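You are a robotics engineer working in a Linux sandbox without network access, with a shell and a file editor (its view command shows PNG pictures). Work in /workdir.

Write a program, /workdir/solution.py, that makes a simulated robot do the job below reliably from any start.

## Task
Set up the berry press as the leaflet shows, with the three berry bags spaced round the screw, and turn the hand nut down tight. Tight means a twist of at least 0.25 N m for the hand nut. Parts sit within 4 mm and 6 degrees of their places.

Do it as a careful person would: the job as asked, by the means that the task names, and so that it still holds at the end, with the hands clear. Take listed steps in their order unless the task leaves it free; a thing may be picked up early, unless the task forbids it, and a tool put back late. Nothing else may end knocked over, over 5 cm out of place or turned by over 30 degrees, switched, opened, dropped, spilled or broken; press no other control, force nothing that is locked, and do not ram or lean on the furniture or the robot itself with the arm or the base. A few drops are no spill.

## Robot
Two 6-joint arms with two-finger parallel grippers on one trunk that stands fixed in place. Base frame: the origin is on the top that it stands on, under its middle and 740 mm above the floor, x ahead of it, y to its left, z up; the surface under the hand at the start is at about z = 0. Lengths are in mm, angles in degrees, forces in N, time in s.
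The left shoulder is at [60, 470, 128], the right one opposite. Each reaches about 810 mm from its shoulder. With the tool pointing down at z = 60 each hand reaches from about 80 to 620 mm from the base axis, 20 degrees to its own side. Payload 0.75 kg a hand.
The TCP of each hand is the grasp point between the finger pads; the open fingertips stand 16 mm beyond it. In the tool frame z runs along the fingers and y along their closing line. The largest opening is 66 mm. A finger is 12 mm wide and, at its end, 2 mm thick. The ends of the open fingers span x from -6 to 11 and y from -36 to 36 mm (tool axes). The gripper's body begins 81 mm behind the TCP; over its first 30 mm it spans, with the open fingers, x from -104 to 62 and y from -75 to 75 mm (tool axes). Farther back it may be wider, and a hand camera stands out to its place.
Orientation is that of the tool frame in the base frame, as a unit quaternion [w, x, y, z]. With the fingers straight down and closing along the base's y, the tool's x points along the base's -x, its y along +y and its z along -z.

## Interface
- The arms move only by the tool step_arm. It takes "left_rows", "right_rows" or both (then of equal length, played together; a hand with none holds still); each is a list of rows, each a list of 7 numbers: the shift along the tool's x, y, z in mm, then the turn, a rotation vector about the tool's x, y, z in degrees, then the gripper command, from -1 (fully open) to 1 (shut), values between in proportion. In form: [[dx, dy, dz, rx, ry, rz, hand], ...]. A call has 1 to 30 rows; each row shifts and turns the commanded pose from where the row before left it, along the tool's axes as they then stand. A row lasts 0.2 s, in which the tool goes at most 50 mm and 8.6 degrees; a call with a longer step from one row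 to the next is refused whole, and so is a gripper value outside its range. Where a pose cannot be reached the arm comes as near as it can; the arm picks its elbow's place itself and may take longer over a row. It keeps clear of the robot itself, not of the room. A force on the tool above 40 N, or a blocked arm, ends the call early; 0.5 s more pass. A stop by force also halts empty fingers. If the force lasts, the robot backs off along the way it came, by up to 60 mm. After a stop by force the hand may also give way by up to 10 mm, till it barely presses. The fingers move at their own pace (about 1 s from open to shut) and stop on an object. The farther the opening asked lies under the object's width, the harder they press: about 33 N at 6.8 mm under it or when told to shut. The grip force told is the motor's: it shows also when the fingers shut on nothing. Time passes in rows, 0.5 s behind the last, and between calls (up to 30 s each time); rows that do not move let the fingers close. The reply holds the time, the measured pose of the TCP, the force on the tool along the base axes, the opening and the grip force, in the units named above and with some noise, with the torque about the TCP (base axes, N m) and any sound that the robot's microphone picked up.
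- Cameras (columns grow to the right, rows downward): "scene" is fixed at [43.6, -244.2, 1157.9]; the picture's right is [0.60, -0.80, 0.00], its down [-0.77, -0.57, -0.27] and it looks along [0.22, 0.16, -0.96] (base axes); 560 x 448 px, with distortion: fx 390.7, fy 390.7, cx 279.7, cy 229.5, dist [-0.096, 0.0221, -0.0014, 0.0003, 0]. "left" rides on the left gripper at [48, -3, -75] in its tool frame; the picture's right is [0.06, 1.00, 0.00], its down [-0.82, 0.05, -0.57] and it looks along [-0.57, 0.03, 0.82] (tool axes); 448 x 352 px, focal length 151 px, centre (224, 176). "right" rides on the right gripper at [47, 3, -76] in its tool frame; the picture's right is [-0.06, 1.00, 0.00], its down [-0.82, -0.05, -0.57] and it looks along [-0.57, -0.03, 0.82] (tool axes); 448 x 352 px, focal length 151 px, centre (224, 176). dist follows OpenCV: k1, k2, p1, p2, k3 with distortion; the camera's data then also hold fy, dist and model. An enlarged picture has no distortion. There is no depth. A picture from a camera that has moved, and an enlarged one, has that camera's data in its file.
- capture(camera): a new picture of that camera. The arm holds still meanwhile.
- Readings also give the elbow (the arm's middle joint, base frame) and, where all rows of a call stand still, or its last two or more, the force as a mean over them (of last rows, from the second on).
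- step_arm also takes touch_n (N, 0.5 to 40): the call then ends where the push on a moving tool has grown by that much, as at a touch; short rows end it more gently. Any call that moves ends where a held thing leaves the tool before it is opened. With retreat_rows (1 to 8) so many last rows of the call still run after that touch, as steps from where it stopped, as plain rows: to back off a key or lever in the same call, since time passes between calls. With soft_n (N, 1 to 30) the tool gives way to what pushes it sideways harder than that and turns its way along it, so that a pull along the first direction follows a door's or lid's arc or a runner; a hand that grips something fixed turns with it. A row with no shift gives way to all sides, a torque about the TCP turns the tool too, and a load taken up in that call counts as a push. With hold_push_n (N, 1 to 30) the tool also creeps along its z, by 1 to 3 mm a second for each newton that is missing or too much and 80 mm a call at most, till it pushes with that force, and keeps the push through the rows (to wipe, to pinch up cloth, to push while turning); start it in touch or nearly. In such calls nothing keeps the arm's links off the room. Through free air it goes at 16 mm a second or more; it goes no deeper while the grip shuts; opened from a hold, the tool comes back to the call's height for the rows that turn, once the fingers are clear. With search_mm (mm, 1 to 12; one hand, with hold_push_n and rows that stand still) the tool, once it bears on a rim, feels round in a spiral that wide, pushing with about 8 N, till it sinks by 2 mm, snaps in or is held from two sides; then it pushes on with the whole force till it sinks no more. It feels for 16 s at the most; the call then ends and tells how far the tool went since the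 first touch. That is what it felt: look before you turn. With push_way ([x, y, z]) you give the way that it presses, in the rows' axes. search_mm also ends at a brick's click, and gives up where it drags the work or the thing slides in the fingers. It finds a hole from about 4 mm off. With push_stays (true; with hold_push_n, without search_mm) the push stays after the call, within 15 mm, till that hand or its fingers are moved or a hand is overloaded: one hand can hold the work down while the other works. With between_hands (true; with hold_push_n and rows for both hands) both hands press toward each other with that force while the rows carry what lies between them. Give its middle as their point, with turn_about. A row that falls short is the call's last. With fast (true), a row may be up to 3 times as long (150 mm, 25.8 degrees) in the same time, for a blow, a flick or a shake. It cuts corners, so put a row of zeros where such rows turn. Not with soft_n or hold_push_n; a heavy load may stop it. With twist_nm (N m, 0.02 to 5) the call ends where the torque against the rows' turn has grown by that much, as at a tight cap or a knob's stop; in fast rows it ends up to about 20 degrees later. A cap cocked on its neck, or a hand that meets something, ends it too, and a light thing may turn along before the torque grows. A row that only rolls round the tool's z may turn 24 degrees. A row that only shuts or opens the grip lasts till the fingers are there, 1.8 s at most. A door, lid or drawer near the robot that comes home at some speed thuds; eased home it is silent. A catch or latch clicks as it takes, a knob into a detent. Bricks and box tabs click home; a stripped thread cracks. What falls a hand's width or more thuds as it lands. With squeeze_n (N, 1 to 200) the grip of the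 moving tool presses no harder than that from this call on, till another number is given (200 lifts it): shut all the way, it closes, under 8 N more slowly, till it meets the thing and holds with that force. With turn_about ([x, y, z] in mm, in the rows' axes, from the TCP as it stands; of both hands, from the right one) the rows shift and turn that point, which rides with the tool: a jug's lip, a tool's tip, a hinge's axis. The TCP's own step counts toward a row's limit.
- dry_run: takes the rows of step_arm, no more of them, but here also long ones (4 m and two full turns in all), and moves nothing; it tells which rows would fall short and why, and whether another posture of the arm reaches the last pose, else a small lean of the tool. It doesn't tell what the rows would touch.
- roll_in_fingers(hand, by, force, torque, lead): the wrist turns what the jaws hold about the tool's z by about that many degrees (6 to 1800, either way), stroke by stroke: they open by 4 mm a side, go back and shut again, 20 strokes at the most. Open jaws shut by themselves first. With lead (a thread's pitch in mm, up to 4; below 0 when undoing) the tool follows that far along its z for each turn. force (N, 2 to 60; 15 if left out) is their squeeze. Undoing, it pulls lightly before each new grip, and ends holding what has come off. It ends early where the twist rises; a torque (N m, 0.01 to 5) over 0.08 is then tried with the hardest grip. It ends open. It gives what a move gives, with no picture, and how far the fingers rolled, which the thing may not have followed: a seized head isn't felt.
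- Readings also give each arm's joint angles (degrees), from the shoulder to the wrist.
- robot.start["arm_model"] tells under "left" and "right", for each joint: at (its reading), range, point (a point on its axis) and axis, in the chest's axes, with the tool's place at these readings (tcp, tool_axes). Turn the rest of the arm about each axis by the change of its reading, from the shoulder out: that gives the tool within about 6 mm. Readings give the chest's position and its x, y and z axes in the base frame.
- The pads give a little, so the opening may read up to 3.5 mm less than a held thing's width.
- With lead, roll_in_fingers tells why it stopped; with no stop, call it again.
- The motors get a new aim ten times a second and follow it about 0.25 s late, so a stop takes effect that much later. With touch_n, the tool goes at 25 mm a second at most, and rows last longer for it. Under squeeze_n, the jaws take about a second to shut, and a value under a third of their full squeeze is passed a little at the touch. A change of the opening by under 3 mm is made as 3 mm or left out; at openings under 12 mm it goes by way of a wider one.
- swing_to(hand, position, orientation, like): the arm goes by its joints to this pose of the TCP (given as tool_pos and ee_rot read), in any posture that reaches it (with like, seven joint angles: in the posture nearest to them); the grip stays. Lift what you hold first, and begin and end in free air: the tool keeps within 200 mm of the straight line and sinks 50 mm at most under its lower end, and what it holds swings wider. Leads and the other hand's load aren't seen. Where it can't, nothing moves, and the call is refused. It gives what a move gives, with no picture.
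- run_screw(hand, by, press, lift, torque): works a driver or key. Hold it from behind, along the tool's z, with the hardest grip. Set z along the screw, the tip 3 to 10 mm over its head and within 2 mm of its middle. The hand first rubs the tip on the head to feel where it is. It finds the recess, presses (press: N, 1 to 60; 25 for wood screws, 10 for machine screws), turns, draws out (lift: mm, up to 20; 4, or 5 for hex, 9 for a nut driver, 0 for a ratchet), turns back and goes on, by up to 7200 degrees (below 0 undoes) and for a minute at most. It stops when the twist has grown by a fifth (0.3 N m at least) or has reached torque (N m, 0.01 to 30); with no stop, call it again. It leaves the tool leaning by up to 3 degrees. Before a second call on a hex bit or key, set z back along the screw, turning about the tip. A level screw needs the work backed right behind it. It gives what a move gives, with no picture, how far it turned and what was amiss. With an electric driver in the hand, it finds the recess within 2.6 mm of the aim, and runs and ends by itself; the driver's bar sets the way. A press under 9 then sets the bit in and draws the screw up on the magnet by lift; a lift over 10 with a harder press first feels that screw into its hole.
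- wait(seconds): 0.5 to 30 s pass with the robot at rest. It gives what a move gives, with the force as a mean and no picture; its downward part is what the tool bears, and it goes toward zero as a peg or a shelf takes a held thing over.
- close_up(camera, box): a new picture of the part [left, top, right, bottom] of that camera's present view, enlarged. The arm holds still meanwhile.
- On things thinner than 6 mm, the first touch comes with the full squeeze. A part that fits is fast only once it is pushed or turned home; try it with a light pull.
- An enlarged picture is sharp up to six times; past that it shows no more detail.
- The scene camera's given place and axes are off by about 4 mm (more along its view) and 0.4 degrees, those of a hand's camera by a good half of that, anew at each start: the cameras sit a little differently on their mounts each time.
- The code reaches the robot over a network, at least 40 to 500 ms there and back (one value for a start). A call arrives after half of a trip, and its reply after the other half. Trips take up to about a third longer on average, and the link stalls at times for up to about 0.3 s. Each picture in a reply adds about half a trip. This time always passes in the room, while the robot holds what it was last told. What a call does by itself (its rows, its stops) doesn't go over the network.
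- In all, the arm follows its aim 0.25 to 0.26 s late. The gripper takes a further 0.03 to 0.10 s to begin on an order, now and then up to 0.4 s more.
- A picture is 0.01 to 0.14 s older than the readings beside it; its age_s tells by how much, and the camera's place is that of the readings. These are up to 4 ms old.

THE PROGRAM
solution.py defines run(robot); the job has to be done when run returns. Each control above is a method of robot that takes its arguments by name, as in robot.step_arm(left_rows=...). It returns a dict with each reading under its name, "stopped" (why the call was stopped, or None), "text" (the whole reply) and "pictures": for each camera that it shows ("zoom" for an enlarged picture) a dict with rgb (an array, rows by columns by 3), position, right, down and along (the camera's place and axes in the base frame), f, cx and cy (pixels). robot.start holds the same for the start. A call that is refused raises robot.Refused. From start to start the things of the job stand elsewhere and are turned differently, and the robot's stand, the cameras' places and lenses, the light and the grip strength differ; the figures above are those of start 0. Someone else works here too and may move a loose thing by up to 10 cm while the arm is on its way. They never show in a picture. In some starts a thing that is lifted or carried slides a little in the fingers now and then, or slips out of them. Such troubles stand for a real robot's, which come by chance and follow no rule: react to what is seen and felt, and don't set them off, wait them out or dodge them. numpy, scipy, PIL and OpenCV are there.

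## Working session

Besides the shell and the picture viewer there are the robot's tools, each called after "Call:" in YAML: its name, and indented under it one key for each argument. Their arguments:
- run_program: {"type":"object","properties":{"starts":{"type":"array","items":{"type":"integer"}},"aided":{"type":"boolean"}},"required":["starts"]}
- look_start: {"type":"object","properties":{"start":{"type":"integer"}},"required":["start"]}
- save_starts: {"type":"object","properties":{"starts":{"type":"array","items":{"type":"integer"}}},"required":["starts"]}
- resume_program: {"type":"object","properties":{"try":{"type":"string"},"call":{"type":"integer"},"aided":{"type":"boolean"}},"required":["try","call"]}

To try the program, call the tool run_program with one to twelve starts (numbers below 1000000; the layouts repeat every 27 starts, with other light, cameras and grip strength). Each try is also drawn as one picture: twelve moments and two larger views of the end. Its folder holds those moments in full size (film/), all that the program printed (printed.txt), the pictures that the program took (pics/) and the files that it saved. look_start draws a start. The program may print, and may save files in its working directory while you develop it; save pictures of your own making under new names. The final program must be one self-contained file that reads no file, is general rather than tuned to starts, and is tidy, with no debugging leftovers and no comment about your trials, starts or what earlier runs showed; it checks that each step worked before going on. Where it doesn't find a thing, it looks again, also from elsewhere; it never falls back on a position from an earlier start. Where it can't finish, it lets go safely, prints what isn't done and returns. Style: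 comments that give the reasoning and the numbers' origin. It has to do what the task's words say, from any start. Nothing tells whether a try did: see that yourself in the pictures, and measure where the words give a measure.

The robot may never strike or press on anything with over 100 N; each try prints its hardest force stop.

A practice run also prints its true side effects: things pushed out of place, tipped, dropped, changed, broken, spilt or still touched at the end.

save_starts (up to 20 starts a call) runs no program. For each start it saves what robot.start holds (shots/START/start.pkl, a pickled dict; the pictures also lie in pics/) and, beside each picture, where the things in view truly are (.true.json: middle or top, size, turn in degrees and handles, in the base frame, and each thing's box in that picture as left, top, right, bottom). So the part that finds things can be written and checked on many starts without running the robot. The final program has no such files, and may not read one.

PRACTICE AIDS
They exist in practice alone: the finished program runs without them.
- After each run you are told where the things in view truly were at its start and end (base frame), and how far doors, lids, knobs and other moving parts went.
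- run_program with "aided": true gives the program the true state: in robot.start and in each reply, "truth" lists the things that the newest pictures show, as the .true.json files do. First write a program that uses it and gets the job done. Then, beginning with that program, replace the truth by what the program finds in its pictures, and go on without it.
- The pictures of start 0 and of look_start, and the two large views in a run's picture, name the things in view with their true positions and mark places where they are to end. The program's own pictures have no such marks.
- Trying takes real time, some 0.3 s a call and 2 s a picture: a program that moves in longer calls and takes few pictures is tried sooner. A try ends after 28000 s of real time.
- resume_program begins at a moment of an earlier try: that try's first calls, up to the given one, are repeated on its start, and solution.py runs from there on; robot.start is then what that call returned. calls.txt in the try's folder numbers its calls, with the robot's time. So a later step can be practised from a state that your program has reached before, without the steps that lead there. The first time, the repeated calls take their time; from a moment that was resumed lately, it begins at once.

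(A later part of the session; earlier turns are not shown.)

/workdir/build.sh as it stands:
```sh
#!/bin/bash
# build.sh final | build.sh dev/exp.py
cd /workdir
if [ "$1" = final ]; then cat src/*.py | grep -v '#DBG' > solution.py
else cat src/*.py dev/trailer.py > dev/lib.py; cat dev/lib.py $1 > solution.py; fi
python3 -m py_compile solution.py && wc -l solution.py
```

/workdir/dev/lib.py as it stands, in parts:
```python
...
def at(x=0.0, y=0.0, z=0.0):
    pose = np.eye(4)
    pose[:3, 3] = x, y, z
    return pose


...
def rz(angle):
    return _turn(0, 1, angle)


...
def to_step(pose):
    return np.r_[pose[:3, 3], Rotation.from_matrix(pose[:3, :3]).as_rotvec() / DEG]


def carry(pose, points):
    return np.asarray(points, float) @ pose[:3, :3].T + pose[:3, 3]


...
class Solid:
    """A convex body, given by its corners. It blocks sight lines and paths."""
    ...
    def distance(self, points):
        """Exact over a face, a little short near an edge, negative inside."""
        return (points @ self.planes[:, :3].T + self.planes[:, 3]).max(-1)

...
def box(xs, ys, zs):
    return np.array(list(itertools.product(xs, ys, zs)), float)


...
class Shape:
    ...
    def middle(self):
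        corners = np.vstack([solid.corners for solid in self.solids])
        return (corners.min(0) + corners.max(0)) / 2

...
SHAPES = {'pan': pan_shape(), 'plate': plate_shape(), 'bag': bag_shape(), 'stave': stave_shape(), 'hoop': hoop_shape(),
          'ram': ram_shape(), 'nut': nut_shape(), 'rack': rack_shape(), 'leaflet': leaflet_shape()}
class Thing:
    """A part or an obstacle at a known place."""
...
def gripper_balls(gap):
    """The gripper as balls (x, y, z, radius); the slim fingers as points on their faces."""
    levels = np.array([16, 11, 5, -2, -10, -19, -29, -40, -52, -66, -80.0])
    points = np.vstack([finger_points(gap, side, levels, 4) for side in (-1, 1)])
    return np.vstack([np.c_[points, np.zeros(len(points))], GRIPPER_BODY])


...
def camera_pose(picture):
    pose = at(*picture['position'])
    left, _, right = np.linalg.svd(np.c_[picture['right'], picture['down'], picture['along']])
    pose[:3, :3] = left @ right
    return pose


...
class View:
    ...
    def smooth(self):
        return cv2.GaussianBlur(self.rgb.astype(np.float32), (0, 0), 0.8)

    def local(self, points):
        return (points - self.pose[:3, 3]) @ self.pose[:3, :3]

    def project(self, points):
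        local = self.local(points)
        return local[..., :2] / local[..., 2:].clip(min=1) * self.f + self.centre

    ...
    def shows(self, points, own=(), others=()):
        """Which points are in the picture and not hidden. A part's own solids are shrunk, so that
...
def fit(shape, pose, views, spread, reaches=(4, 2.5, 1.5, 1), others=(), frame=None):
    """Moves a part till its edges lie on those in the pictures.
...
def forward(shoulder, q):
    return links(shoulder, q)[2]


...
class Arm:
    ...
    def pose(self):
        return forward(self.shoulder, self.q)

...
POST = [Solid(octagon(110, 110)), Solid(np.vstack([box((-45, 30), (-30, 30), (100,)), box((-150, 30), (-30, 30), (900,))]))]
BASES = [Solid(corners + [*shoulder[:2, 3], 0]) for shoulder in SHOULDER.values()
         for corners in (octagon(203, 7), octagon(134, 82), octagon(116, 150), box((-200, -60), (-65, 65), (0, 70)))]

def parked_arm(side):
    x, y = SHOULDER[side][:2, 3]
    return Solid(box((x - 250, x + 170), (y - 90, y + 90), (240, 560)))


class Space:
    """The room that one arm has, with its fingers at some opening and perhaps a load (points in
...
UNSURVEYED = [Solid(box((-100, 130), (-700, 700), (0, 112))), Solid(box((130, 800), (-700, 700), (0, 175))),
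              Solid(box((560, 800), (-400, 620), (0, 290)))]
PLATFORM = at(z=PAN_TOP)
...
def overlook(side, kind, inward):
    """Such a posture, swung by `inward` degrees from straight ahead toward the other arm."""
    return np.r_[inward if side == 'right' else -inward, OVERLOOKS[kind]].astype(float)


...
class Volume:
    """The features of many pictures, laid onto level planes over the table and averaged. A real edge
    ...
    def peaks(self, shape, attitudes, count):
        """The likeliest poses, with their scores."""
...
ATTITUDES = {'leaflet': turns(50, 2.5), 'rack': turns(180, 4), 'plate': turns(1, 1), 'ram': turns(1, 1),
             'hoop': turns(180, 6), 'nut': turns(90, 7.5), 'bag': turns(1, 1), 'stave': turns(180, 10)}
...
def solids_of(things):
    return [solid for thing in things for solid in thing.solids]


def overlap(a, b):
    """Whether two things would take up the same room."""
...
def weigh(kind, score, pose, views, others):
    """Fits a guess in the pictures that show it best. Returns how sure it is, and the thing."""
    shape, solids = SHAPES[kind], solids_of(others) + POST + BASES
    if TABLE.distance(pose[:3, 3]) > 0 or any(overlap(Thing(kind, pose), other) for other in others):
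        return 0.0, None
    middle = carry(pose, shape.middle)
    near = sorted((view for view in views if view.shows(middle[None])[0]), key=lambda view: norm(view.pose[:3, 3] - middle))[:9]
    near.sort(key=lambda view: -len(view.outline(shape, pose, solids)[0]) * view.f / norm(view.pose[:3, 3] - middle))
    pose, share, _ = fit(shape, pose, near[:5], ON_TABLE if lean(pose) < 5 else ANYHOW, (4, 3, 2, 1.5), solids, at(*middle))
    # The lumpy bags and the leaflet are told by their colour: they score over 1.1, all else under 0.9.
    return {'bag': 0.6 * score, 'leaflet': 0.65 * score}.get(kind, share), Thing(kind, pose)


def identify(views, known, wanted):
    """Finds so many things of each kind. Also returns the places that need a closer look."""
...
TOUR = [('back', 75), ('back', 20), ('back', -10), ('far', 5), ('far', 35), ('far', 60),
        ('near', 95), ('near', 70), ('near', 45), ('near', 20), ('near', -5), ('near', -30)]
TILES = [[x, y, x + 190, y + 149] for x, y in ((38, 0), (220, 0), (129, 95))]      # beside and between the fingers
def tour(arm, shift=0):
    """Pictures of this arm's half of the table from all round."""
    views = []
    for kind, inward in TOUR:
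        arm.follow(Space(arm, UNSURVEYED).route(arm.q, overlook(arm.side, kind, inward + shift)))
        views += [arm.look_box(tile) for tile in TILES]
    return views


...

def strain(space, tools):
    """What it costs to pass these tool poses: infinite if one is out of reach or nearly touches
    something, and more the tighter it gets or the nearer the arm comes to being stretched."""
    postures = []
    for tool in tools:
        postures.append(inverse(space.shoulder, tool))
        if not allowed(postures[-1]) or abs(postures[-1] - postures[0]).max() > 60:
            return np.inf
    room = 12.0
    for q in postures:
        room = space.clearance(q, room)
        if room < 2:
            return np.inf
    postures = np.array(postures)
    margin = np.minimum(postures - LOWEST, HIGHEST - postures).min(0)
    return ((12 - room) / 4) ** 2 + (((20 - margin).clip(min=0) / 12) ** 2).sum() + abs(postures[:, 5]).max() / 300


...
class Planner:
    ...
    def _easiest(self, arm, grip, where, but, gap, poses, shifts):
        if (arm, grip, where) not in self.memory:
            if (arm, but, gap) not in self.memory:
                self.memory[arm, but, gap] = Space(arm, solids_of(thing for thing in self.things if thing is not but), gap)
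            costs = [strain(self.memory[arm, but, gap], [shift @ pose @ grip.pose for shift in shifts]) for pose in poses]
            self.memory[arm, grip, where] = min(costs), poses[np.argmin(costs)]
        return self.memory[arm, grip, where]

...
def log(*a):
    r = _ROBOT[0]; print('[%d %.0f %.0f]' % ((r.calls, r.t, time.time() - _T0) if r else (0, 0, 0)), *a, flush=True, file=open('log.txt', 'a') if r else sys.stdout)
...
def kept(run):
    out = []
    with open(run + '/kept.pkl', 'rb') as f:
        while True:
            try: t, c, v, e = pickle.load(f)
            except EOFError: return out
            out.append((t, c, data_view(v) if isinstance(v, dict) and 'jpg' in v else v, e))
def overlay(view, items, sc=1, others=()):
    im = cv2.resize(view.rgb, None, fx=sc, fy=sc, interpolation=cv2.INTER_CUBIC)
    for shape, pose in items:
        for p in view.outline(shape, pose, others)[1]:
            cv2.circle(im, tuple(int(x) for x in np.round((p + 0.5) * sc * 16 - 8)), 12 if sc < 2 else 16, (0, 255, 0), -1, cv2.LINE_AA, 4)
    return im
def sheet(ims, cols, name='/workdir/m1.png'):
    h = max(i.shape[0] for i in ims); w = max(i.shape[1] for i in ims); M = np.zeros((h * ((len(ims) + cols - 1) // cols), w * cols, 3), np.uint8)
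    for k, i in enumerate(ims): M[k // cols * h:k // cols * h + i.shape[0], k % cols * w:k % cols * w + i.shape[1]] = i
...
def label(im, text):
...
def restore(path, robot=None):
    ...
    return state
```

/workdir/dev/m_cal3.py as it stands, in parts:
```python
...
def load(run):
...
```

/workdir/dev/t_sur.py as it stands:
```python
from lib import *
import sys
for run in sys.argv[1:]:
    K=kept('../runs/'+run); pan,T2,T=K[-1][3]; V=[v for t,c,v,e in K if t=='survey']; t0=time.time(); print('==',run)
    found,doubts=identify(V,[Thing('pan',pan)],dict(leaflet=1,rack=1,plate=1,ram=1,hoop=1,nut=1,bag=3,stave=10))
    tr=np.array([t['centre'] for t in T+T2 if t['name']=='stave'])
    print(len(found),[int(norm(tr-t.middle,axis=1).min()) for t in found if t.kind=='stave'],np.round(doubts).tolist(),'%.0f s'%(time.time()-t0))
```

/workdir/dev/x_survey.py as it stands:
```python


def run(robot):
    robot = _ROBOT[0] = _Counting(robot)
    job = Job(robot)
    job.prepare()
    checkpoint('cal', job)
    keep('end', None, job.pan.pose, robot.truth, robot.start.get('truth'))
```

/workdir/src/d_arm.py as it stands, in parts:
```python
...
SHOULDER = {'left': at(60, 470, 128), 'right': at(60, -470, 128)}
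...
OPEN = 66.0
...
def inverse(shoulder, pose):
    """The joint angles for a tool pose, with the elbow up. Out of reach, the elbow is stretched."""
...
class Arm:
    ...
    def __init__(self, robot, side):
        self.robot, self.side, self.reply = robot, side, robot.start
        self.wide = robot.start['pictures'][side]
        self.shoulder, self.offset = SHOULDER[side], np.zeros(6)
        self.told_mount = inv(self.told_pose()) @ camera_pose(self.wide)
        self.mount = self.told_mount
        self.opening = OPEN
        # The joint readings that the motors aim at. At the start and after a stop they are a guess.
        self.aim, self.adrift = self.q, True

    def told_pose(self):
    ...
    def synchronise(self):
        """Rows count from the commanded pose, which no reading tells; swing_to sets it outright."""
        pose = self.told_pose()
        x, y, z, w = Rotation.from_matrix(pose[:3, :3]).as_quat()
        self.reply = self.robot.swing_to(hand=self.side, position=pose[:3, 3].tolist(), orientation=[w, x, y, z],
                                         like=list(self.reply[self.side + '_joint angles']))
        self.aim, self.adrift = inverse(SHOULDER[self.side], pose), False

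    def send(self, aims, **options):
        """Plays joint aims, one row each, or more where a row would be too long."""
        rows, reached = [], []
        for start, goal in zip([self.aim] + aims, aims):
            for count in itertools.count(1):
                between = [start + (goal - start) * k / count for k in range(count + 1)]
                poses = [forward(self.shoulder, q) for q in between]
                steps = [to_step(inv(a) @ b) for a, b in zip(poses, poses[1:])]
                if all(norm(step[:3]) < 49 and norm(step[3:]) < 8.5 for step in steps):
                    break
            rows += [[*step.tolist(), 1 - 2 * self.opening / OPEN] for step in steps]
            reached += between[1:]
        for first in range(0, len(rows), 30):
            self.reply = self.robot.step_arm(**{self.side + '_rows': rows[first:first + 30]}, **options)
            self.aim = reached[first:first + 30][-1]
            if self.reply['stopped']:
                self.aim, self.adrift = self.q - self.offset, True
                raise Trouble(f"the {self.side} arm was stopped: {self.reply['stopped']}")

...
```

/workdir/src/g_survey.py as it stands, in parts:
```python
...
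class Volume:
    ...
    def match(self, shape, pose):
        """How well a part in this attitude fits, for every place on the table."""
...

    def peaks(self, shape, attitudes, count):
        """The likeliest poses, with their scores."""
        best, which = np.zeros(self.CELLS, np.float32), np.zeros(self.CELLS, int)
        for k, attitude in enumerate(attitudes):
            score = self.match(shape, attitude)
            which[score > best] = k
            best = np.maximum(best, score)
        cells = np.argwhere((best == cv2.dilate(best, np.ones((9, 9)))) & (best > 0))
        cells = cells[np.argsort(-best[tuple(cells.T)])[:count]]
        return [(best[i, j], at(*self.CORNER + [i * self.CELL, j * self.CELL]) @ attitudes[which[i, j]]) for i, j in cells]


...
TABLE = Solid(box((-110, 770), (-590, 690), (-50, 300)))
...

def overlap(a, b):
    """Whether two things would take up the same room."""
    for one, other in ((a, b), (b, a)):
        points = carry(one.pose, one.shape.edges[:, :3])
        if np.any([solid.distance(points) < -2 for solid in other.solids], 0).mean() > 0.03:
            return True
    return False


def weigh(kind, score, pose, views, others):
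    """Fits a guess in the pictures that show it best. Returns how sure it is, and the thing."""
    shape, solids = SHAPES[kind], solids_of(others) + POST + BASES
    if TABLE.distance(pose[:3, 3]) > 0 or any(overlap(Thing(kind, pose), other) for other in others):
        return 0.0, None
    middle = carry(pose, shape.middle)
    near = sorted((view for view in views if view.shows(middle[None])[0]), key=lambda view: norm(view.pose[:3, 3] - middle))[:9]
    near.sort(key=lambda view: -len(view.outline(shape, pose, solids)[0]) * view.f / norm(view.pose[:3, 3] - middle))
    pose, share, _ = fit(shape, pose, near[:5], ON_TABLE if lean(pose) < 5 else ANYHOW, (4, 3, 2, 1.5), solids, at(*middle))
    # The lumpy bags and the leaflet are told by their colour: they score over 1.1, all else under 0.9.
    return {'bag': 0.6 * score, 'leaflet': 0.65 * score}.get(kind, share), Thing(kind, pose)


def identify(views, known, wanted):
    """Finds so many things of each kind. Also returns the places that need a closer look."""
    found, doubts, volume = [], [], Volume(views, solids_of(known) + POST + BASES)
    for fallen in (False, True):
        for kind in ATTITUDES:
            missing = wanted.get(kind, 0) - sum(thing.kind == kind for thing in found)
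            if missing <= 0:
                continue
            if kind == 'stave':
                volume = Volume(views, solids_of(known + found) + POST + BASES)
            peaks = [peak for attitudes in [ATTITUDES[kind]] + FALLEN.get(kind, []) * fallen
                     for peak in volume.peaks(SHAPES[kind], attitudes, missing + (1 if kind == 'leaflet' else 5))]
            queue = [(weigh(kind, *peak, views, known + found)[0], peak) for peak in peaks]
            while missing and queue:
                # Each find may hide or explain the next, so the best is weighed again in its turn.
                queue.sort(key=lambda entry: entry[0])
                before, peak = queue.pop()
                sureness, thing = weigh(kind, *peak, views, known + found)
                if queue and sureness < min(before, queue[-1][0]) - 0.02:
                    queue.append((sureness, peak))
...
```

Call:
run_program:
  starts: [1,29,34,38]
  aided: true

```text
start 1: the program ran to its end; ended at 162 s after 151 calls; force stops 0; side effects: none; picture: runs/023_start1/film.png
truly, at the start (base frame, mm): press pan middle [339.0, 1.0, 85.0], turned -90.0 degrees; drain plate middle [453.0, -380.0, 10.0], turned -4.0 degrees; berry bag middle [462.0, 475.0, 25.0], turned 123.0 degrees; berry bag middle [258.0, 254.0, 25.0], turned -110.0 degrees; berry bag middle [73.0, 215.0, 25.0], turned -111.0 degrees; stave middle [376.0, 441.0, 54.0], turned 160.0 degrees; stave middle [168.0, 190.0, 54.0], turned -101.0 degrees; stave middle [489.0, 361.0, 54.0], turned -84.0 degrees; stave middle [166.0, 142.0, 54.0], turned -2.0 degrees; stave middle [140.0, 84.0, 54.0], turned -53.0 degrees; stave middle [239.0, 472.0, 54.0], turned -155.0 degrees; stave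 middle [136.0, 257.0, 54.0], turned 125.0 degrees; stave middle [469.0, 270.0, 54.0], turned 30.0 degrees; stave middle [249.0, 182.0, 54.0], turned 44.0 degrees; stave middle [69.0, 161.0, 54.0], turned -74.0 degrees; hoop middle [187.0, -246.0, 8.0], turned -137.0 degrees
truly, at the end (base frame, mm): press pan middle [339.0, 1.0, 85.0], turned -90.0 degrees; drain plate middle [453.0, -380.0, 10.0], turned -4.0 degrees; berry bag middle [462.0, 475.0, 25.0], turned 123.0 degrees; berry bag middle [258.0, 254.0, 25.0], turned -110.0 degrees; berry bag middle [73.0, 215.0, 25.0], turned -111.0 degrees; stave middle [376.0, 441.0, 54.0], turned 160.0 degrees; stave middle [168.0, 190.0, 54.0], turned -101.0 degrees; stave middle [489.0, 361.0, 54.0], turned -84.0 degrees; stave middle [166.0, 142.0, 54.0], turned -2.0 degrees; stave middle [140.0, 84.0, 54.0], turned -53.0 degrees; stave middle [239.0, 472.0, 54.0], turned -155.0 degrees; stave middle [136.0, 257.0, 54.0], turned 125.0 degrees; stave middle [469.0, 270.0, 54.0], turned 30.0 degrees; stave middle [249.0, 182.0, 54.0], turned 44.0 degrees; stave middle [69.0, 161.0, 54.0], turned -74.0 degrees; hoop middle [187.0, -246.0, 8.0], turned -137.0 degrees

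start 29: the program ran to its end; ended at 220 s after 170 calls; force stops 0; side effects: none; picture: runs/023_start29/film.png
truly, at the start (base frame, mm): press pan middle [394.0, 17.0, 85.0], turned -3.0 degrees; drain plate middle [583.0, -325.0, 10.0], turned 3.0 degrees; berry bag middle [155.0, 42.0, 25.0], turned -38.0 degrees; berry bag middle [153.0, 261.0, 25.0], turned 106.0 degrees; berry bag middle [229.0, 149.0, 25.0], turned 20.0 degrees; stave middle [187.0, 374.0, 23.0], turned -35.0 degrees; stave middle [477.0, 301.0, 54.0], turned -76.0 degrees; stave middle [285.0, 279.0, 17.0], turned 29.0 degrees; stave middle [424.0, 421.0, 54.0], turned -164.0 degrees; stave middle [481.0, 253.0, 54.0], turned -140.0 degrees; stave middle [482.0, 177.0, 54.0], turned -43.0 degrees; stave middle [235.0, 349.0, 27.0], turned 143.0 degrees; stave middle [345.0, 409.0, 54.0], turned -115.0 degrees; stave middle [64.0, 223.0, 54.0], turned -176.0 degrees; stave middle [230.0, 42.0, 54.0], turned -157.0 degrees; hoop middle [224.0, -327.0, 8.0], turned 166.0 degrees
truly, at the end (base frame, mm): press pan middle [394.0, 17.0, 85.0], turned -3.0 degrees; drain plate middle [583.0, -325.0, 10.0], turned 3.0 degrees; berry bag middle [155.0, 42.0, 25.0], turned -38.0 degrees; berry bag middle [153.0, 261.0, 25.0], turned 106.0 degrees; berry bag middle [229.0, 149.0, 25.0], turned 20.0 degrees; stave middle [187.0, 374.0, 23.0], turned -35.0 degrees; stave middle [477.0, 301.0, 54.0], turned -76.0 degrees; stave middle [285.0, 279.0, 17.0], turned 29.0 degrees; stave middle [424.0, 421.0, 54.0], turned -164.0 degrees; stave middle [481.0, 253.0, 54.0], turned -140.0 degrees; stave middle [482.0, 177.0, 54.0], turned -43.0 degrees; stave middle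 [235.0, 349.0, 27.0], turned 143.0 degrees; stave middle [345.0, 409.0, 54.0], turned -115.0 degrees; stave middle [64.0, 223.0, 54.0], turned -176.0 degrees; stave middle [230.0, 42.0, 54.0], turned -157.0 degrees; hoop middle [224.0, -327.0, 8.0], turned 166.0 degrees

start 34: the program ran to its end; ended at 396 s after 289 calls; force stops 0; side effects: none; picture: runs/023_start34/film.png
truly, at the start (base frame, mm): press pan middle [281.0, -48.0, 85.0], turned -90.0 degrees; drain plate middle [417.0, -406.0, 10.0], turned 127.0 degrees; berry bag middle [-31.0, 188.0, 25.0], turned 82.0 degrees; berry bag middle [113.0, 96.0, 25.0], turned 98.0 degrees; berry bag middle [440.0, 394.0, 25.0], turned -130.0 degrees; stave middle [238.0, 298.0, 54.0], turned 176.0 degrees; stave middle [441.0, 15.0, 54.0], turned -3.0 degrees; stave middle [122.0, 305.0, 54.0], turned 100.0 degrees; stave middle [430.0, 208.0, 54.0], turned -24.0 degrees; stave middle [419.0, 267.0, 54.0], turned 101.0 degrees; stave middle [73.0, 195.0, 54.0], turned -56.0 degrees; stave middle [184.0, 336.0, 7.0], turned -114.0 degrees; stave middle [390.0, 145.0, 54.0], turned -25.0 degrees; stave middle [444.0, 112.0, 54.0], turned -127.0 degrees; stave middle [175.0, 248.0, 54.0], turned 148.0 degrees; hoop middle [106.0, -292.0, 8.0], turned -6.0 degrees
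truly, at the end (base frame, mm): press pan middle [281.0, -48.0, 85.0], turned -90.0 degrees; drain plate middle [417.0, -406.0, 10.0], turned 127.0 degrees; berry bag middle [-31.0, 188.0, 25.0], turned 82.0 degrees; berry bag middle [113.0, 96.0, 25.0], turned 98.0 degrees; berry bag middle [440.0, 394.0, 25.0], turned -130.0 degrees; stave middle [238.0, 298.0, 54.0], turned 176.0 degrees; stave middle [441.0, 15.0, 54.0], turned -3.0 degrees; stave middle [122.0, 305.0, 54.0], turned 100.0 degrees; stave middle [430.0, 208.0, 54.0], turned -24.0 degrees; stave middle [419.0, 267.0, 54.0], turned 101.0 degrees; stave middle [73.0, 195.0, 54.0], turned -56.0 degrees; stave middle [184.0, 336.0, 7.0], turned -114.0 degrees; stave middle [390.0, 145.0, 54.0], turned -25.0 degrees; stave middle [444.0, 112.0, 54.0], turned -127.0 degrees; stave middle [175.0, 248.0, 54.0], turned 148.0 degrees; hoop middle [106.0, -292.0, 8.0], turned -6.0 degrees

start 38: the program crashed; ended at 290 s after 175 calls; force stops 1, the hardest at 40 N; side effects: none; picture: runs/023_start38/film.png
truly, at the start (base frame, mm): press pan middle [330.0, 0.0, 85.0], turned -90.0 degrees; drain plate middle [487.0, -462.0, 10.0], turned -43.0 degrees; berry bag middle [257.0, 146.0, 25.0], turned -2.0 degrees; berry bag middle [131.0, 72.0, 25.0], turned 97.0 degrees; berry bag middle [265.0, 346.0, 25.0], turned -92.0 degrees; stave middle [154.0, 167.0, 54.0], turned -80.0 degrees; stave middle [116.0, 308.0, 7.0], turned -179.0 degrees; stave middle [484.0, 286.0, 54.0], turned 67.0 degrees; stave middle [491.0, 99.0, 54.0], turned 132.0 degrees; stave middle [206.0, 148.0, 54.0], turned -14.0 degrees; stave middle [248.0, 420.0, 54.0], turned -102.0 degrees;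 stave middle [484.0, 244.0, 54.0], turned -108.0 degrees; stave middle [490.0, 351.0, 54.0], turned 126.0 degrees; stave middle [170.0, 241.0, 54.0], turned 82.0 degrees; stave middle [497.0, 10.0, 54.0], turned -115.0 degrees; hoop middle [140.0, -282.0, 8.0], turned -175.0 degrees
truly, at the end (base frame, mm): press pan middle [330.0, 0.0, 85.0], turned -90.0 degrees; drain plate middle [487.0, -462.0, 10.0], turned -43.0 degrees; berry bag middle [257.0, 146.0, 25.0], turned -2.0 degrees; berry bag middle [131.0, 72.0, 25.0], turned 97.0 degrees; berry bag middle [265.0, 346.0, 25.0], turned -92.0 degrees; stave middle [154.0, 167.0, 54.0], turned -80.0 degrees; stave middle [116.0, 308.0, 7.0], turned -179.0 degrees; stave middle [484.0, 286.0, 54.0], turned 67.0 degrees; stave middle [491.0, 99.0, 54.0], turned 132.0 degrees; stave middle [206.0, 148.0, 54.0], turned -14.0 degrees; stave middle [248.0, 420.0, 54.0], turned -102.0 degrees; stave middle [484.0, 244.0, 54.0], turned -108.0 degrees; stave middle [490.0, 351.0, 54.0], turned 126.0 degrees; stave middle [170.0, 241.0, 54.0], turned 82.0 degrees; stave middle [497.0, 10.0, 54.0], turned -115.0 degrees; hoop middle [140.0, -282.0, 8.0], turned -175.0 degrees
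Traceback (most recent call last):
  File "solution.py", line 1357, in run
    job.prepare()
    ~~~~~~~~~~~^^
  File "solution.py", line 1262, in prepare
    self.survey()
    ~~~~~~~~~~~^^
  File "solution.py", line 1280, in survey
    views += closer_looks(self.working, place)
             ~~~~~~~~~~~~^^^^^^^^^^^^^^^^^^^^^
  File "solution.py", line 1081, in closer_looks
    arm.follow(Space(arm, UNSURVEYED).route(arm.q, postures[best]))
    ~~~~~~~~~~^^^^^^^^^^^^^^^^^^^^^^^^^^^^^^^^^^^^^^^^^^^^^^^^^^^^^
  File "solution.py", line 647, in follow
    self.send(aims)
    ~~~~~~~~~^^^^^^
  File "solution.py", line 623, in send
    raise Trouble(f"the {self.side} arm was stopped: {self.reply['stopped']}")
<run_path>.Trouble: the left arm was stopped: stopped in row 24 (left hand): the force on the tool passed its limit at 40 N (the readings are from after the stop); the commanded pose is now the measured one
```

```bash
cd /workdir; for r in runs/023*; do echo $r; grep -E 'survey|found|CHECK' $r/log.txt | cut -c1-200; done
```

```text
runs/023_start1
[151 162 160] survey 19 of 19 []
[151 162 161] CHECKPOINT cal 151
runs/023_start29
[152 163 177]   found stave 0.09 0.89 [186.41 373.21  24.35] lean 72
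[152 163 178]   found stave 0.11 0.80 [284.3  277.66  17.35] lean 90
[152 163 178]   found stave 0.12 0.90 [234.63 347.19  28.89] lean 67
[152 163 178] survey 19 of 19 [[186.0, 373.0, 24.0], [284.0, 278.0, 17.0], [235.0, 347.0, 29.0]]
[170 219 242]   found stave 0.11 0.91 [186.76 373.02  23.16] lean 72
[170 219 242]   found stave 0.12 0.79 [284.59 277.48  16.56] lean 90
[170 219 242]   found stave 0.11 0.87 [235.17 347.31  27.34] lean 67
[170 219 242] survey 19 of 19 [[187.0, 373.0, 23.0], [285.0, 277.0, 17.0], [235.0, 347.0, 27.0]]
[170 219 243] CHECKPOINT cal 170
runs/023_start34
[154 198 202]   found stave 0.18 0.70 [181.   335.44   5.21] lean 90
[154 198 203] survey 18 of 19 [[181.0, 335.0, 5.0], [442.0, 116.0, 56.0], [118.0, -189.0, 14.0], [118.0, -183.0, 5.0], [120.0, -184.0, 24.0], [179.0, 337.0, 20.0], [119.0, -137.0, 23.0], [168.0, 349.0
[185 280 266]   found hoop 0.10 0.66 [ 105.77 -292.21    7.79] lean 0
[185 280 285]   found stave 0.16 0.76 [180.83 335.62   5.48] lean 89
[185 280 285] survey 18 of 19 [[106.0, -292.0, 8.0], [181.0, 336.0, 5.0], [84.0, -115.0, 12.0]]
[289 396 379]   found hoop 0.12 0.66 [ 105.91 -291.97    7.52] lean 0
[289 396 413]   found stave 0.18 0.77 [180.84 335.64   6.03] lean 89
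[289 396 413] survey 18 of 19 [[106.0, -292.0, 8.0], [181.0, 336.0, 6.0], [84.0, -115.0, 12.0]]
[289 396 424]   found hoop 0.12 0.66 [ 105.91 -291.97    7.52] lean 0
[289 396 458]   found stave 0.18 0.77 [180.84 335.64   6.03] lean 89
[289 396 458] survey 18 of 19 [[106.0, -292.0, 8.0], [181.0, 336.0, 6.0], [84.0, -115.0, 12.0]]
[289 396 471]   found hoop 0.12 0.66 [ 105.91 -291.97    7.52] lean 0
[289 396 506]   found stave 0.18 0.77 [180.84 335.64   6.03] lean 89
[289 396 506] survey 18 of 19 [[106.0, -292.0, 8.0], [181.0, 336.0, 6.0], [84.0, -115.0, 12.0]]
[289 396 507] CHECKPOINT cal 289
runs/023_start38
[152 206 202]   found stave 0.13 0.80 [113.16 304.2    6.75] lean 90
[152 206 204] survey 18 of 19 [[113.0, 304.0, 7.0], [114.0, -230.0, 14.0], [117.0, 322.0, 7.0], [164.0, -141.0, 4.0], [112.0, 305.0, 14.0], [164.0, -171.0, 16.0], [140.0, -197.0, 18.0], [282.0, 682.0,
```

```bash
cd /workdir; tail -8 runs/023_start38/calls.txt | cut -c1-200; ls runs/023_start38 runs/023_start38/film; cd dev; cat > t5.py <<'E'
from lib import *
job=restore('../runs/023_start34/ck_cal.pkl'); V=[v for t,c,v,e in kept('../runs/023_start34') if t=='survey']; print(len(V))
ims=[]
for x,y,yaw in [(444,112,-127)]:
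    p=at(x-3,y,0)@rz(yaw); others=job.things; solids=solids_of(others)+POST+BASES
    print([ (o.kind) for o in others if overlap(Thing('stave',p),o)])
    s,t=weigh('stave',0,p,V,others); print(s,to_step(t.pose))
    mid=t.middle
    near=sorted((v for v in V if v.shows(mid[None])[0]),key=lambda v:norm(v.pose[:3,3]-mid))[:6]
    for v in near:
        d=norm(v.pose[:3,3]-mid); u,w=v.project(mid); h=70*v.f/d; print(int(d),fit(SHAPES['stave'],t.pose,[v],[.01]*6,(1.5,),solids)[1:])
        im=overlay(v,[(SHAPES['stave'],t.pose)],1,solids)
        ims.append(cv2.warpAffine(im,np.array([[80/h,0,80-u*80/h],[0,80/h,80-w*80/h]]),(160,160),flags=cv2.INTER_CUBIC))
vol=Volume(V,solids); print([(round(float(s),3),to_step(p)[[0,1,5]].round().tolist()) for s,p in vol.peaks(SHAPES['stave'],ATTITUDES['stave'],6)])
print([(t.kind,t.middle.round().tolist()) for t in job.loose if t.kind=='stave'])
sheet(ims,6)
E
python3 t5.py
```

```text
168 273.4 s step_arm
169 273.7 s close_up
170 278.0 s step_arm
171 278.2 s close_up
172 281.9 s step_arm
173 283.9 s step_arm
174 284.2 s close_up
175 289.8 s step_arm
runs/023_start38:
calls.txt
film
film.png
kept.pkl
log.txt
pics
printed.txt
solution.py

runs/023_start38/film:
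00_0s.png
01_22s.png
02_43s.png
03_57s.png
04_76s.png
05_93s.png
06_120s.png
07_147s.png
08_175s.png
09_195s.png
10_257s.png
11_290s.png
162
[]
0.8333333333333334 [ 441.23  113.72   -0.26   -0.01   -0.04 -126.55]
304 (np.float64(0.0), 0)
325 (np.float64(0.0), 0)
361 (np.float64(0.0), 0)
373 (np.float64(0.0), 0)
408 (np.float64(0.0), 0)
415 (np.float64(0.0), 0)
[(0.086, [746.0, -462.0, 0.0]), (0.084, [746.0, -430.0, 0.0]), (0.082, [750.0, -318.0, 10.0]), (0.082, [788.0, -274.0, 20.0]), (0.081, [748.0, -282.0, 10.0]), (0.076, [764.0, -280.0, 0.0])]
[('stave', [439.0, 16.0, 55.0]), ('stave', [427.0, 210.0, 55.0]), ('stave', [387.0, 147.0, 55.0]), ('stave', [172.0, 248.0, 55.0]), ('stave', [70.0, 195.0, 56.0]), ('stave', [416.0, 269.0, 54.0]), ('stave', [441.0, 114.0, 55.0]), ('stave', [118.0, 305.0, 54.0]), ('stave', [235.0, 299.0, 55.0]), ('stave', [181.0, 336.0, 6.0])]
```

View /workdir/m1.png

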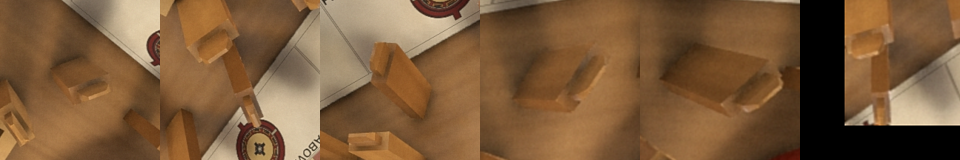

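```bash
cd /workdir/dev; cat > t5.py <<'E'
from lib import *
job=restore('../runs/023_start34/ck_cal.pkl'); V=[v for t,c,v,e in kept('../runs/023_start34') if t=='survey']; print(len(V))
ims=[]
others=job.things; solids=solids_of(others)+POST+BASES
vol=Volume(V,solids); pk=vol.peaks(SHAPES['nut'],ATTITUDES['nut'],3); print([(round(float(s),3),to_step(p)[[0,1,5]].round().tolist()) for s,p in pk])
s,t=weigh('nut',0,pk[0][1],V,others); print(s,to_step(t.pose))
for t,r in ((t,45),([o for o in job.loose if o.kind=='hoop'][0],110)):
    mid=t.middle; solids=solids_of(o for o in others if o is not t)+POST+BASES
    near=sorted((v for v in V if v.shows(mid[None])[0]),key=lambda v:norm(v.pose[:3,3]-mid))[:4]
    for v in near:
        d=norm(v.pose[:3,3]-mid); u,w=v.project(mid); h=r*v.f/d; print(int(d),fit(t.shape,t.pose,[v],[.01]*6,(1.5,),solids)[1:])
        im=overlay(v,[(t.shape,t.pose)],2,solids)
        ims.append(cv2.warpAffine(im,np.array([[60/h,0,120-u*120/h],[0,60/h,120-w*120/h]]),(240,240),flags=cv2.INTER_CUBIC))
sheet(ims,4)
E
python3 t5.py
```

```text
162
[(0.181, [84.0, -116.0, 38.0]), (0.065, [86.0, 230.0, 15.0]), (0.063, [296.0, 586.0, 15.0])]
0.6125137211855104 [  83.92 -115.34    0.13   -0.      0.06   36.19]
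289 (np.float64(0.6881720430107527), 181)
297 (np.float64(0.6324324324324324), 180)
318 (np.float64(0.7533333333333333), 145)
319 (np.float64(0.632768361581921), 172)
260 (np.float64(0.7068965517241379), 53)
319 (np.float64(0.45985401459854014), 132)
335 (np.float64(0.6568627450980392), 199)
343 (np.float64(0.3023255813953488), 81)
```

View /workdir/m1.png

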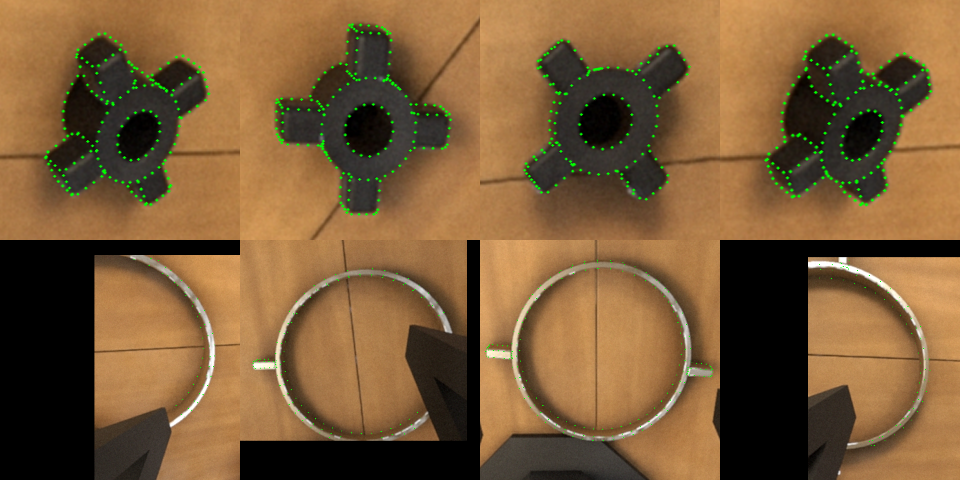

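View /workdir/runs/023_start38/film/11_290s.png

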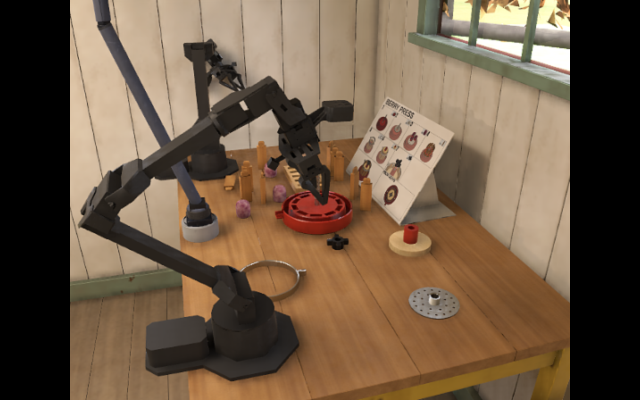

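```bash
cd /workdir/dev; cat > t5.py <<'E'
from lib import *
ims=[]
for run in ['020_start0','020_start2','020_start7','020_start11','020_start12','020_start13','020_start1','020_start3']:
    V=[v for t,c,v,e in kept('../runs/'+run) if t=='survey']
    G=np.mgrid[900:-200:-6,1100:-800:-6,0:1].transpose(1,2,3,0)[:,:,0].astype(float); S=np.zeros(G.shape); W=np.zeros(G.shape[:2])+1e-6
    for v in V:
        m=v.shows(G.reshape(-1,3)).reshape(G.shape[:2])/norm(G-v.pose[:3,3],axis=2)**6*1e16
        S+=cv2.remap(v.rgb,np.float32(v.project(G)),None,1)*m[...,None]; W+=m
    im=(S/W[...,None]).astype(np.uint8).copy()
    for y in (700,-600): im[::3,(1100-y)//6]=(0,255,0)
    im[(900-780)//6,::3]=(0,255,0)
    ims.append(label(im,run))
sheet(ims,3)
arm=restore('../runs/023_start34/ck_cal.pkl').arms[0]
for k in TOUR:
    q=overlook('left',*k); b=gripper_balls(66); p=carry(forward(arm.shoulder,q),b[:,:3]); print(k,int((p[:,1]+b[:,3]).max()),end=' ')
E
python3 t5.py
```

```text
('back', 75) 190 ('back', 20) 415 ('back', -10) 615 ('far', 5) 526 ('far', 35) 367 ('far', 60) 271 ('near', 95) 314 ('near', 70) 324 ('near', 45) 378 ('near', 20) 473 ('near', -5) 572 ('near', -30) 661 
```

View /workdir/m1.png

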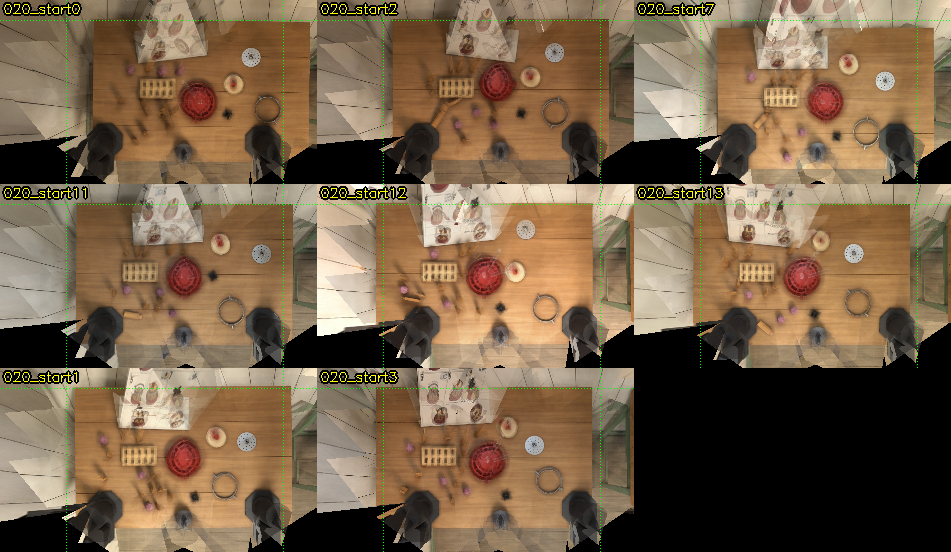

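```bash
cd /workdir/dev; cat > t5.py <<'E'
from lib import *
for run in ['020_start0','020_start7','020_start11','020_start12','020_start1']:
    V=[v for t,c,v,e in kept('../runs/'+run) if t=='survey']; I=[]
    for v in V:
        g=np.log(v.smooth().mean(2)+5); I.append(g-cv2.GaussianBlur(g,(0,0),4))
    for name,rng,f in (('left',range(560,1200,10),lambda d:np.mgrid[0:800:3,d:d+1,-500:100:12]),('far',range(740,1100,10),lambda d:np.mgrid[d:d+1,-600:600:3,-100:200:12]),('right',range(-560,-1400,-20),lambda d:np.mgrid[0:800:3,d:d+1,-500:100:12])):
        R=[]
        for d in rng:
            G=f(d).squeeze().transpose(1,2,0).astype(float); S=0;Q=0;N=0
            for v,g in zip(V,I):
                px=v.project(G); m=(px>4).all(2)&(px<v.size-5).all(2)&(v.local(G)[...,2]>50)
                if m.any():
                    a=cv2.remap(g,np.float32(px),None,1).clip(-.1,.1)*m; S=S+a; Q=Q+a*a; N=N+m
            R.append(float(((S*S-Q).sum())/((Q*(N-1)).sum()+1e-6)) if np.ndim(S) else 0)
        k=np.argsort(R)[::-1][:3]; print(run,name,[(rng[i],round(R[i],2)) for i in k],end=' | ')
    print()
E
python3 t5.py
```

```text
020_start0 left [(660, 0.05), (740, 0.05), (700, 0.04)] | 020_start0 far [(770, 0.07), (760, 0.07), (790, 0.06)] | 020_start0 right [(-1380, 0.04), (-620, 0.03), (-560, 0.03)] | 
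020_start7 left [(800, 0.05), (930, 0.03), (980, 0.03)] | 020_start7 far [(790, 0.05), (750, 0.05), (780, 0.04)] | 020_start7 right [(-1160, 0.04), (-560, 0.03), (-580, 0.02)] | 
020_start11 left [(850, 0.03), (600, 0.03), (620, 0.03)] | 020_start11 far [(800, 0.08), (770, 0.08), (780, 0.08)] | 020_start11 right [(-1380, 0.07), (-1360, 0.05), (-1340, 0.05)] | 
020_start12 left [(610, 0.06), (600, 0.05), (560, 0.05)] | 020_start12 far [(820, 0.08), (830, 0.07), (800, 0.07)] | 020_start12 right [(-820, 0.09), (-800, 0.09), (-1360, 0.06)] | 
020_start1 left [(1020, 0.05), (1030, 0.04), (1040, 0.04)] | 020_start1 far [(810, 0.07), (840, 0.07), (870, 0.07)] | 020_start1 right [(-1380, 0.07), (-900, 0.06), (-1360, 0.06)] | 
```

```bash
cd /workdir/dev; cat > t5.py <<'E'
from lib import *
ims=[]
for s in [0,27,7,11,38,12,4,9]:
    p=pickle.load(open(f'../shots/{s}/start.pkl','rb'))['pictures']['scene']
    G=np.mgrid[900:-700:-8,1400:200:-8,-740:-739].transpose(1,2,3,0)[:,:,0].astype(float)
    L=carry(inv(camera_pose(p)),G.reshape(-1,3)); K=np.array([[p['f'],0,p['cx']],[0,p.get('fy',p['f']),p['cy']],[0,0,1]])
    px=cv2.projectPoints(L,np.zeros(3),np.zeros(3),K,np.array(p.get('dist',[0]*5),float))[0].reshape(*G.shape[:2],2)
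    im=cv2.remap(p['rgb'],np.float32(px),None,1); im=np.clip(im*1.6,0,255).astype(np.uint8)
    for y in (700,900,1100): im[::4,(1400-y)//8]=(255,255,0)
    ims.append(label(im,str(s)))
sheet(ims,8)
E
python3 t5.py
```

```text
(no output)
```

View /workdir/m1.png

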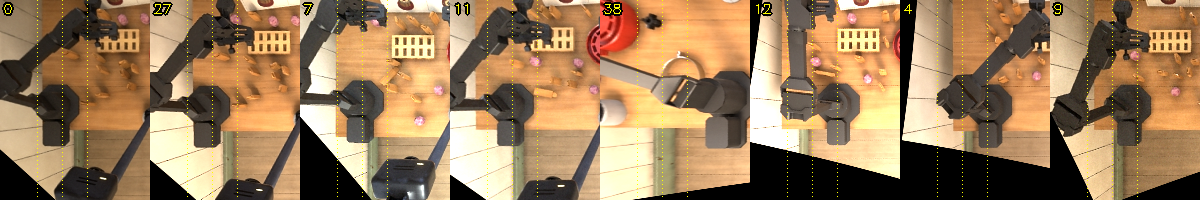

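```bash
cd /workdir; python3 - <<'E'
p='src/e_world.py'; s=open(p).read()
s=s.replace('''def parked_arm(side):''','''def walls(things=()):
    """The room's walls may begin just behind the table, and 140 mm beyond its sides."""
    sides = [max([640] + [sign * thing.middle[1] + 160 for thing in things]) for sign in (-1, 1)]
    return [Solid(box(xs, ys, (0, 900))) for xs, ys in (((755, 900), (-900, 900)), ((-300, 900), (-sides[0], -1000)),
                                                       ((-300, 900), (sides[1], 1000)))]


def parked_arm(side):''')
open(p,'w').write(s)
p='src/f_calib.py'; s=open(p).read()
s=s.replace("Solid(box((560, 800), (-400, 620), (0, 290)))]","Solid(box((560, 800), (-400, 620), (0, 290)))] + walls()")
open(p,'w').write(s)
p='src/g_survey.py'; s=open(p).read()
s=s.replace("('near', 20), ('near', -5), ('near', -30)]","('near', 22), ('near', 2), ('near', -17)]")
s=s.replace("""    return {'bag': 0.6 * score, 'leaflet': 0.65 * score}.get(kind, share), Thing(kind, pose)""",
"""    # The black nut and the shiny hoop show fewer of their edges than the wooden parts do.
    sureness = {'bag': 0.6 * score, 'leaflet': 0.65 * score, 'nut': share + 0.1, 'hoop': share + 0.1}
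    return sureness.get(kind, share), Thing(kind, pose)""")
s=s.replace("overlook(arm.side, kind, inward + shift)","overlook(arm.side, kind, inward + shift)")
open(p,'w').write(s)
p='src/h_plan.py'; s=open(p).read()
s=s.replace("Space(arm, solids_of(thing for thing in self.things if thing is not but), gap)","space_among(arm, self.things, but, gap)")
s=s.replace('''def strain(space, tools):''','''def space_among(arm, things, but=None, gap=OPEN, load=()):
    return Space(arm, solids_of(thing for thing in things if thing is not but) + walls(things), gap, load)


def strain(space, tools):''')
open(p,'w').write(s)
p='src/d_arm.py'; s=open(p).read()
s=s.replace("""                self.aim, self.adrift = self.q - self.offset, True
""","""                self.aim = self.q - self.offset       # a stop sets the commanded pose to the measured one
""")
s=s.replace("""        # The joint readings that the motors aim at. At the start and after a stop they are a guess.
        self.aim, self.adrift = self.q, True
""","""        self.aim = self.q       # the joint readings that the motors aim at
""")
s=s.replace("""        self.aim, self.adrift = inverse(SHOULDER[self.side], pose), False
""","""        self.aim = inverse(SHOULDER[self.side], pose)
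""")
open(p,'w').write(s)
E
./build.sh dev/x_survey.py; cd dev; cat > t5.py <<'E'
from lib import *
K=kept('../runs/020_start11'); pan,T2,T=K[-1][3]; V=[v for t,c,v,e in K if t=='survey']
found,doubts=identify(V,[Thing('pan',pan)],dict(leaflet=1,rack=1,plate=1,ram=1,hoop=1,nut=1,bag=3,stave=10))
others=found+[Thing('pan',pan)]; solids=solids_of(others)+POST+BASES; ims=[]
for t in T:
    if t['name']=='stave' and min(norm(o.middle-t['centre']) for o in found)>15:
        p=at(*np.array(t['centre'][:2])-2)@rz(t['yaw']); print(t,[o.kind for o in others if overlap(Thing('stave',p),o)])
        vol=Volume(V,solids); print([(round(float(s),3),to_step(p)[[0,1,5]].round().tolist()) for s,p in vol.peaks(SHAPES['stave'],ATTITUDES['stave'],6)])
        print([(o.kind,to_step(o.pose).round()) for o in found if o.kind=='leaflet'])
        s,t=weigh('stave',0,p,V,[o for o in others if o.kind!='leaflet']); print(s,to_step(t.pose))
E
python3 t5.py
```

```text
1371 solution.py
[0 0 0]   found stave 0.12 0.82 [114.42 304.6    7.08] lean 90
{'name': 'stave', 'centre': [497.0, 10.0, 54.0], 'size': [14.0, 33.0, 108.0], 'yaw': -115.0, 'tilt': 0, 'foot_top_z': [0.0, 108.0]} []
[(0.104, [528.0, -676.0, -50.0]), (0.087, [248.0, 666.0, -30.0]), (0.083, [564.0, -666.0, -50.0]), (0.082, [552.0, -656.0, -30.0]), (0.081, [232.0, 654.0, -90.0]), (0.078, [266.0, 672.0, 80.0])]
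[('leaflet', array([542.,  94.,   0.,  -0.,   0.,   2.]))]
0.7745901639344263 [ 493.84    5.73    0.32    0.07   -0.02 -116.41]
```

```bash
cd /workdir; python3 - <<'E'
p='src/g_survey.py'; s=open(p).read()
s=s.replace('''    def peaks(self, shape, attitudes, count):
        """The likeliest poses, with their scores."""''','''    def peaks(self, kind, attitudes, count, others):
        """The likeliest poses that other things leave room for, with their scores."""''')
s=s.replace("score = self.match(shape, attitude)","score = self.match(SHAPES[kind], attitude)")
s=s.replace('''        cells = cells[np.argsort(-best[tuple(cells.T)])[:count]]
        return [(best[i, j], at(*self.CORNER + [i * self.CELL, j * self.CELL]) @ attitudes[which[i, j]]) for i, j in cells]
''','''        peaks = ((best[i, j], at(*self.CORNER + [i * self.CELL, j * self.CELL]) @ attitudes[which[i, j]])
                 for i, j in cells[np.argsort(-best[tuple(cells.T)])[:100]])
        return list(itertools.islice((peak for peak in peaks if possible(Thing(kind, peak[1]), others)), count))
''')
i=s.index('def overlap(a, b):'); j=s.index('def weigh(')
s=s[:i]+'''def possible(thing, others):
    """Whether a thing could be there: on the table, and not in the room that another takes up."""
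    for other in others:
        for a, b in ((thing, other), (other, thing)) if norm(thing.middle - other.middle) < 300 else ():
            points = carry(a.pose, a.shape.edges[:, :3])
            if np.any([solid.distance(points) < -2 for solid in b.solids], 0).mean() > 0.03:
                return False
    return TABLE.distance(thing.pose[:3, 3]) < 0 and all(solid.distance(thing.middle) > 0 for solid in POST + BASES)


'''+s[j:]
s=s.replace("    if TABLE.distance(pose[:3, 3]) > 0 or any(overlap(Thing(kind, pose), other) for other in others):","    if not possible(Thing(kind, pose), others):")
s=s.replace('''    found, doubts, volume = [], [], Volume(views, solids_of(known) + POST + BASES)
    for fallen in (False, True):
        for kind in ATTITUDES:
            missing = wanted.get(kind, 0) - sum(thing.kind == kind for thing in found)
            if missing <= 0:
                continue
            if kind == 'stave':
                volume = Volume(views, solids_of(known + found) + POST + BASES)
''','''    found, doubts = [], []
    for fallen in (False, True):
        if len(found) == sum(wanted.values()):
            break
        # The leaflet isn't masked, as it stands behind the others.
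        volume = Volume(views, solids_of(thing for thing in known + found if thing.kind != 'leaflet') + POST + BASES)
        for kind in ATTITUDES:
            missing = wanted[kind] - sum(thing.kind == kind for thing in found)
            if not missing:
                continue
''')
s=s.replace("volume.peaks(SHAPES[kind], attitudes, missing + (1 if kind == 'leaflet' else 5))]","volume.peaks(kind, attitudes, missing + (4 if kind == 'stave' else 1), known + found)]")
open(p,'w').write(s)
E
./build.sh dev/x_survey.py; cd dev; python3 t_sur.py 020_start{0,2,7,11} > /tmp/a.txt & python3 t_sur.py 020_start{12,13,1,3}  > /tmp/b.txt; wait; cat /tmp/a.txt /tmp/b.txt | grep -v found | cut -c1-200
```

```text
1375 solution.py
== 020_start0
19 [7, 4, 4, 4, 5, 7, 6, 6, 5, 3] [] 9 s
== 020_start2
19 [1, 1, 1, 1, 1, 2, 1, 1, 1, 1] [[188.0, 374.0, 23.0], [286.0, 279.0, 16.0], [236.0, 349.0, 28.0]] 20 s
== 020_start7
19 [3, 3, 3, 3, 4, 3, 3, 4, 4, 3] [[181.0, 337.0, 7.0]] 21 s
== 020_start11
19 [4, 3, 4, 5, 2, 4, 3, 4, 5, 3] [[114.0, 305.0, 7.0]] 21 s
== 020_start12
18 [2, 1, 2, 1, 1, 1, 1, 2, 2] [[210.0, 532.0, 18.0], [480.0, 188.0, 55.0], [208.0, 516.0, 18.0], [560.0, -566.0, 9.0], [167.0, 82.0, 25.0], [474.0, -567.0, 1.0], [577.0, -512.0, 17.0], [143.0, -49.0,
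== 020_start13
19 [3, 2, 3, 3, 4, 3, 4, 3, 4, 3] [[303.0, 476.0, 55.0], [37.0, 312.0, 7.0]] 21 s
== 020_start1
19 [2, 2, 2, 1, 2, 1, 2, 2, 3, 1] [] 10 s
== 020_start3
18 [0, 1, 1, 1, 1, 0, 1, 1, 2] [[577.0, -508.0, 24.0], [580.0, -510.0, 17.0], [144.0, -90.0, 54.0], [143.0, -71.0, 55.0], [186.0, -81.0, 17.0]] 23 s
```

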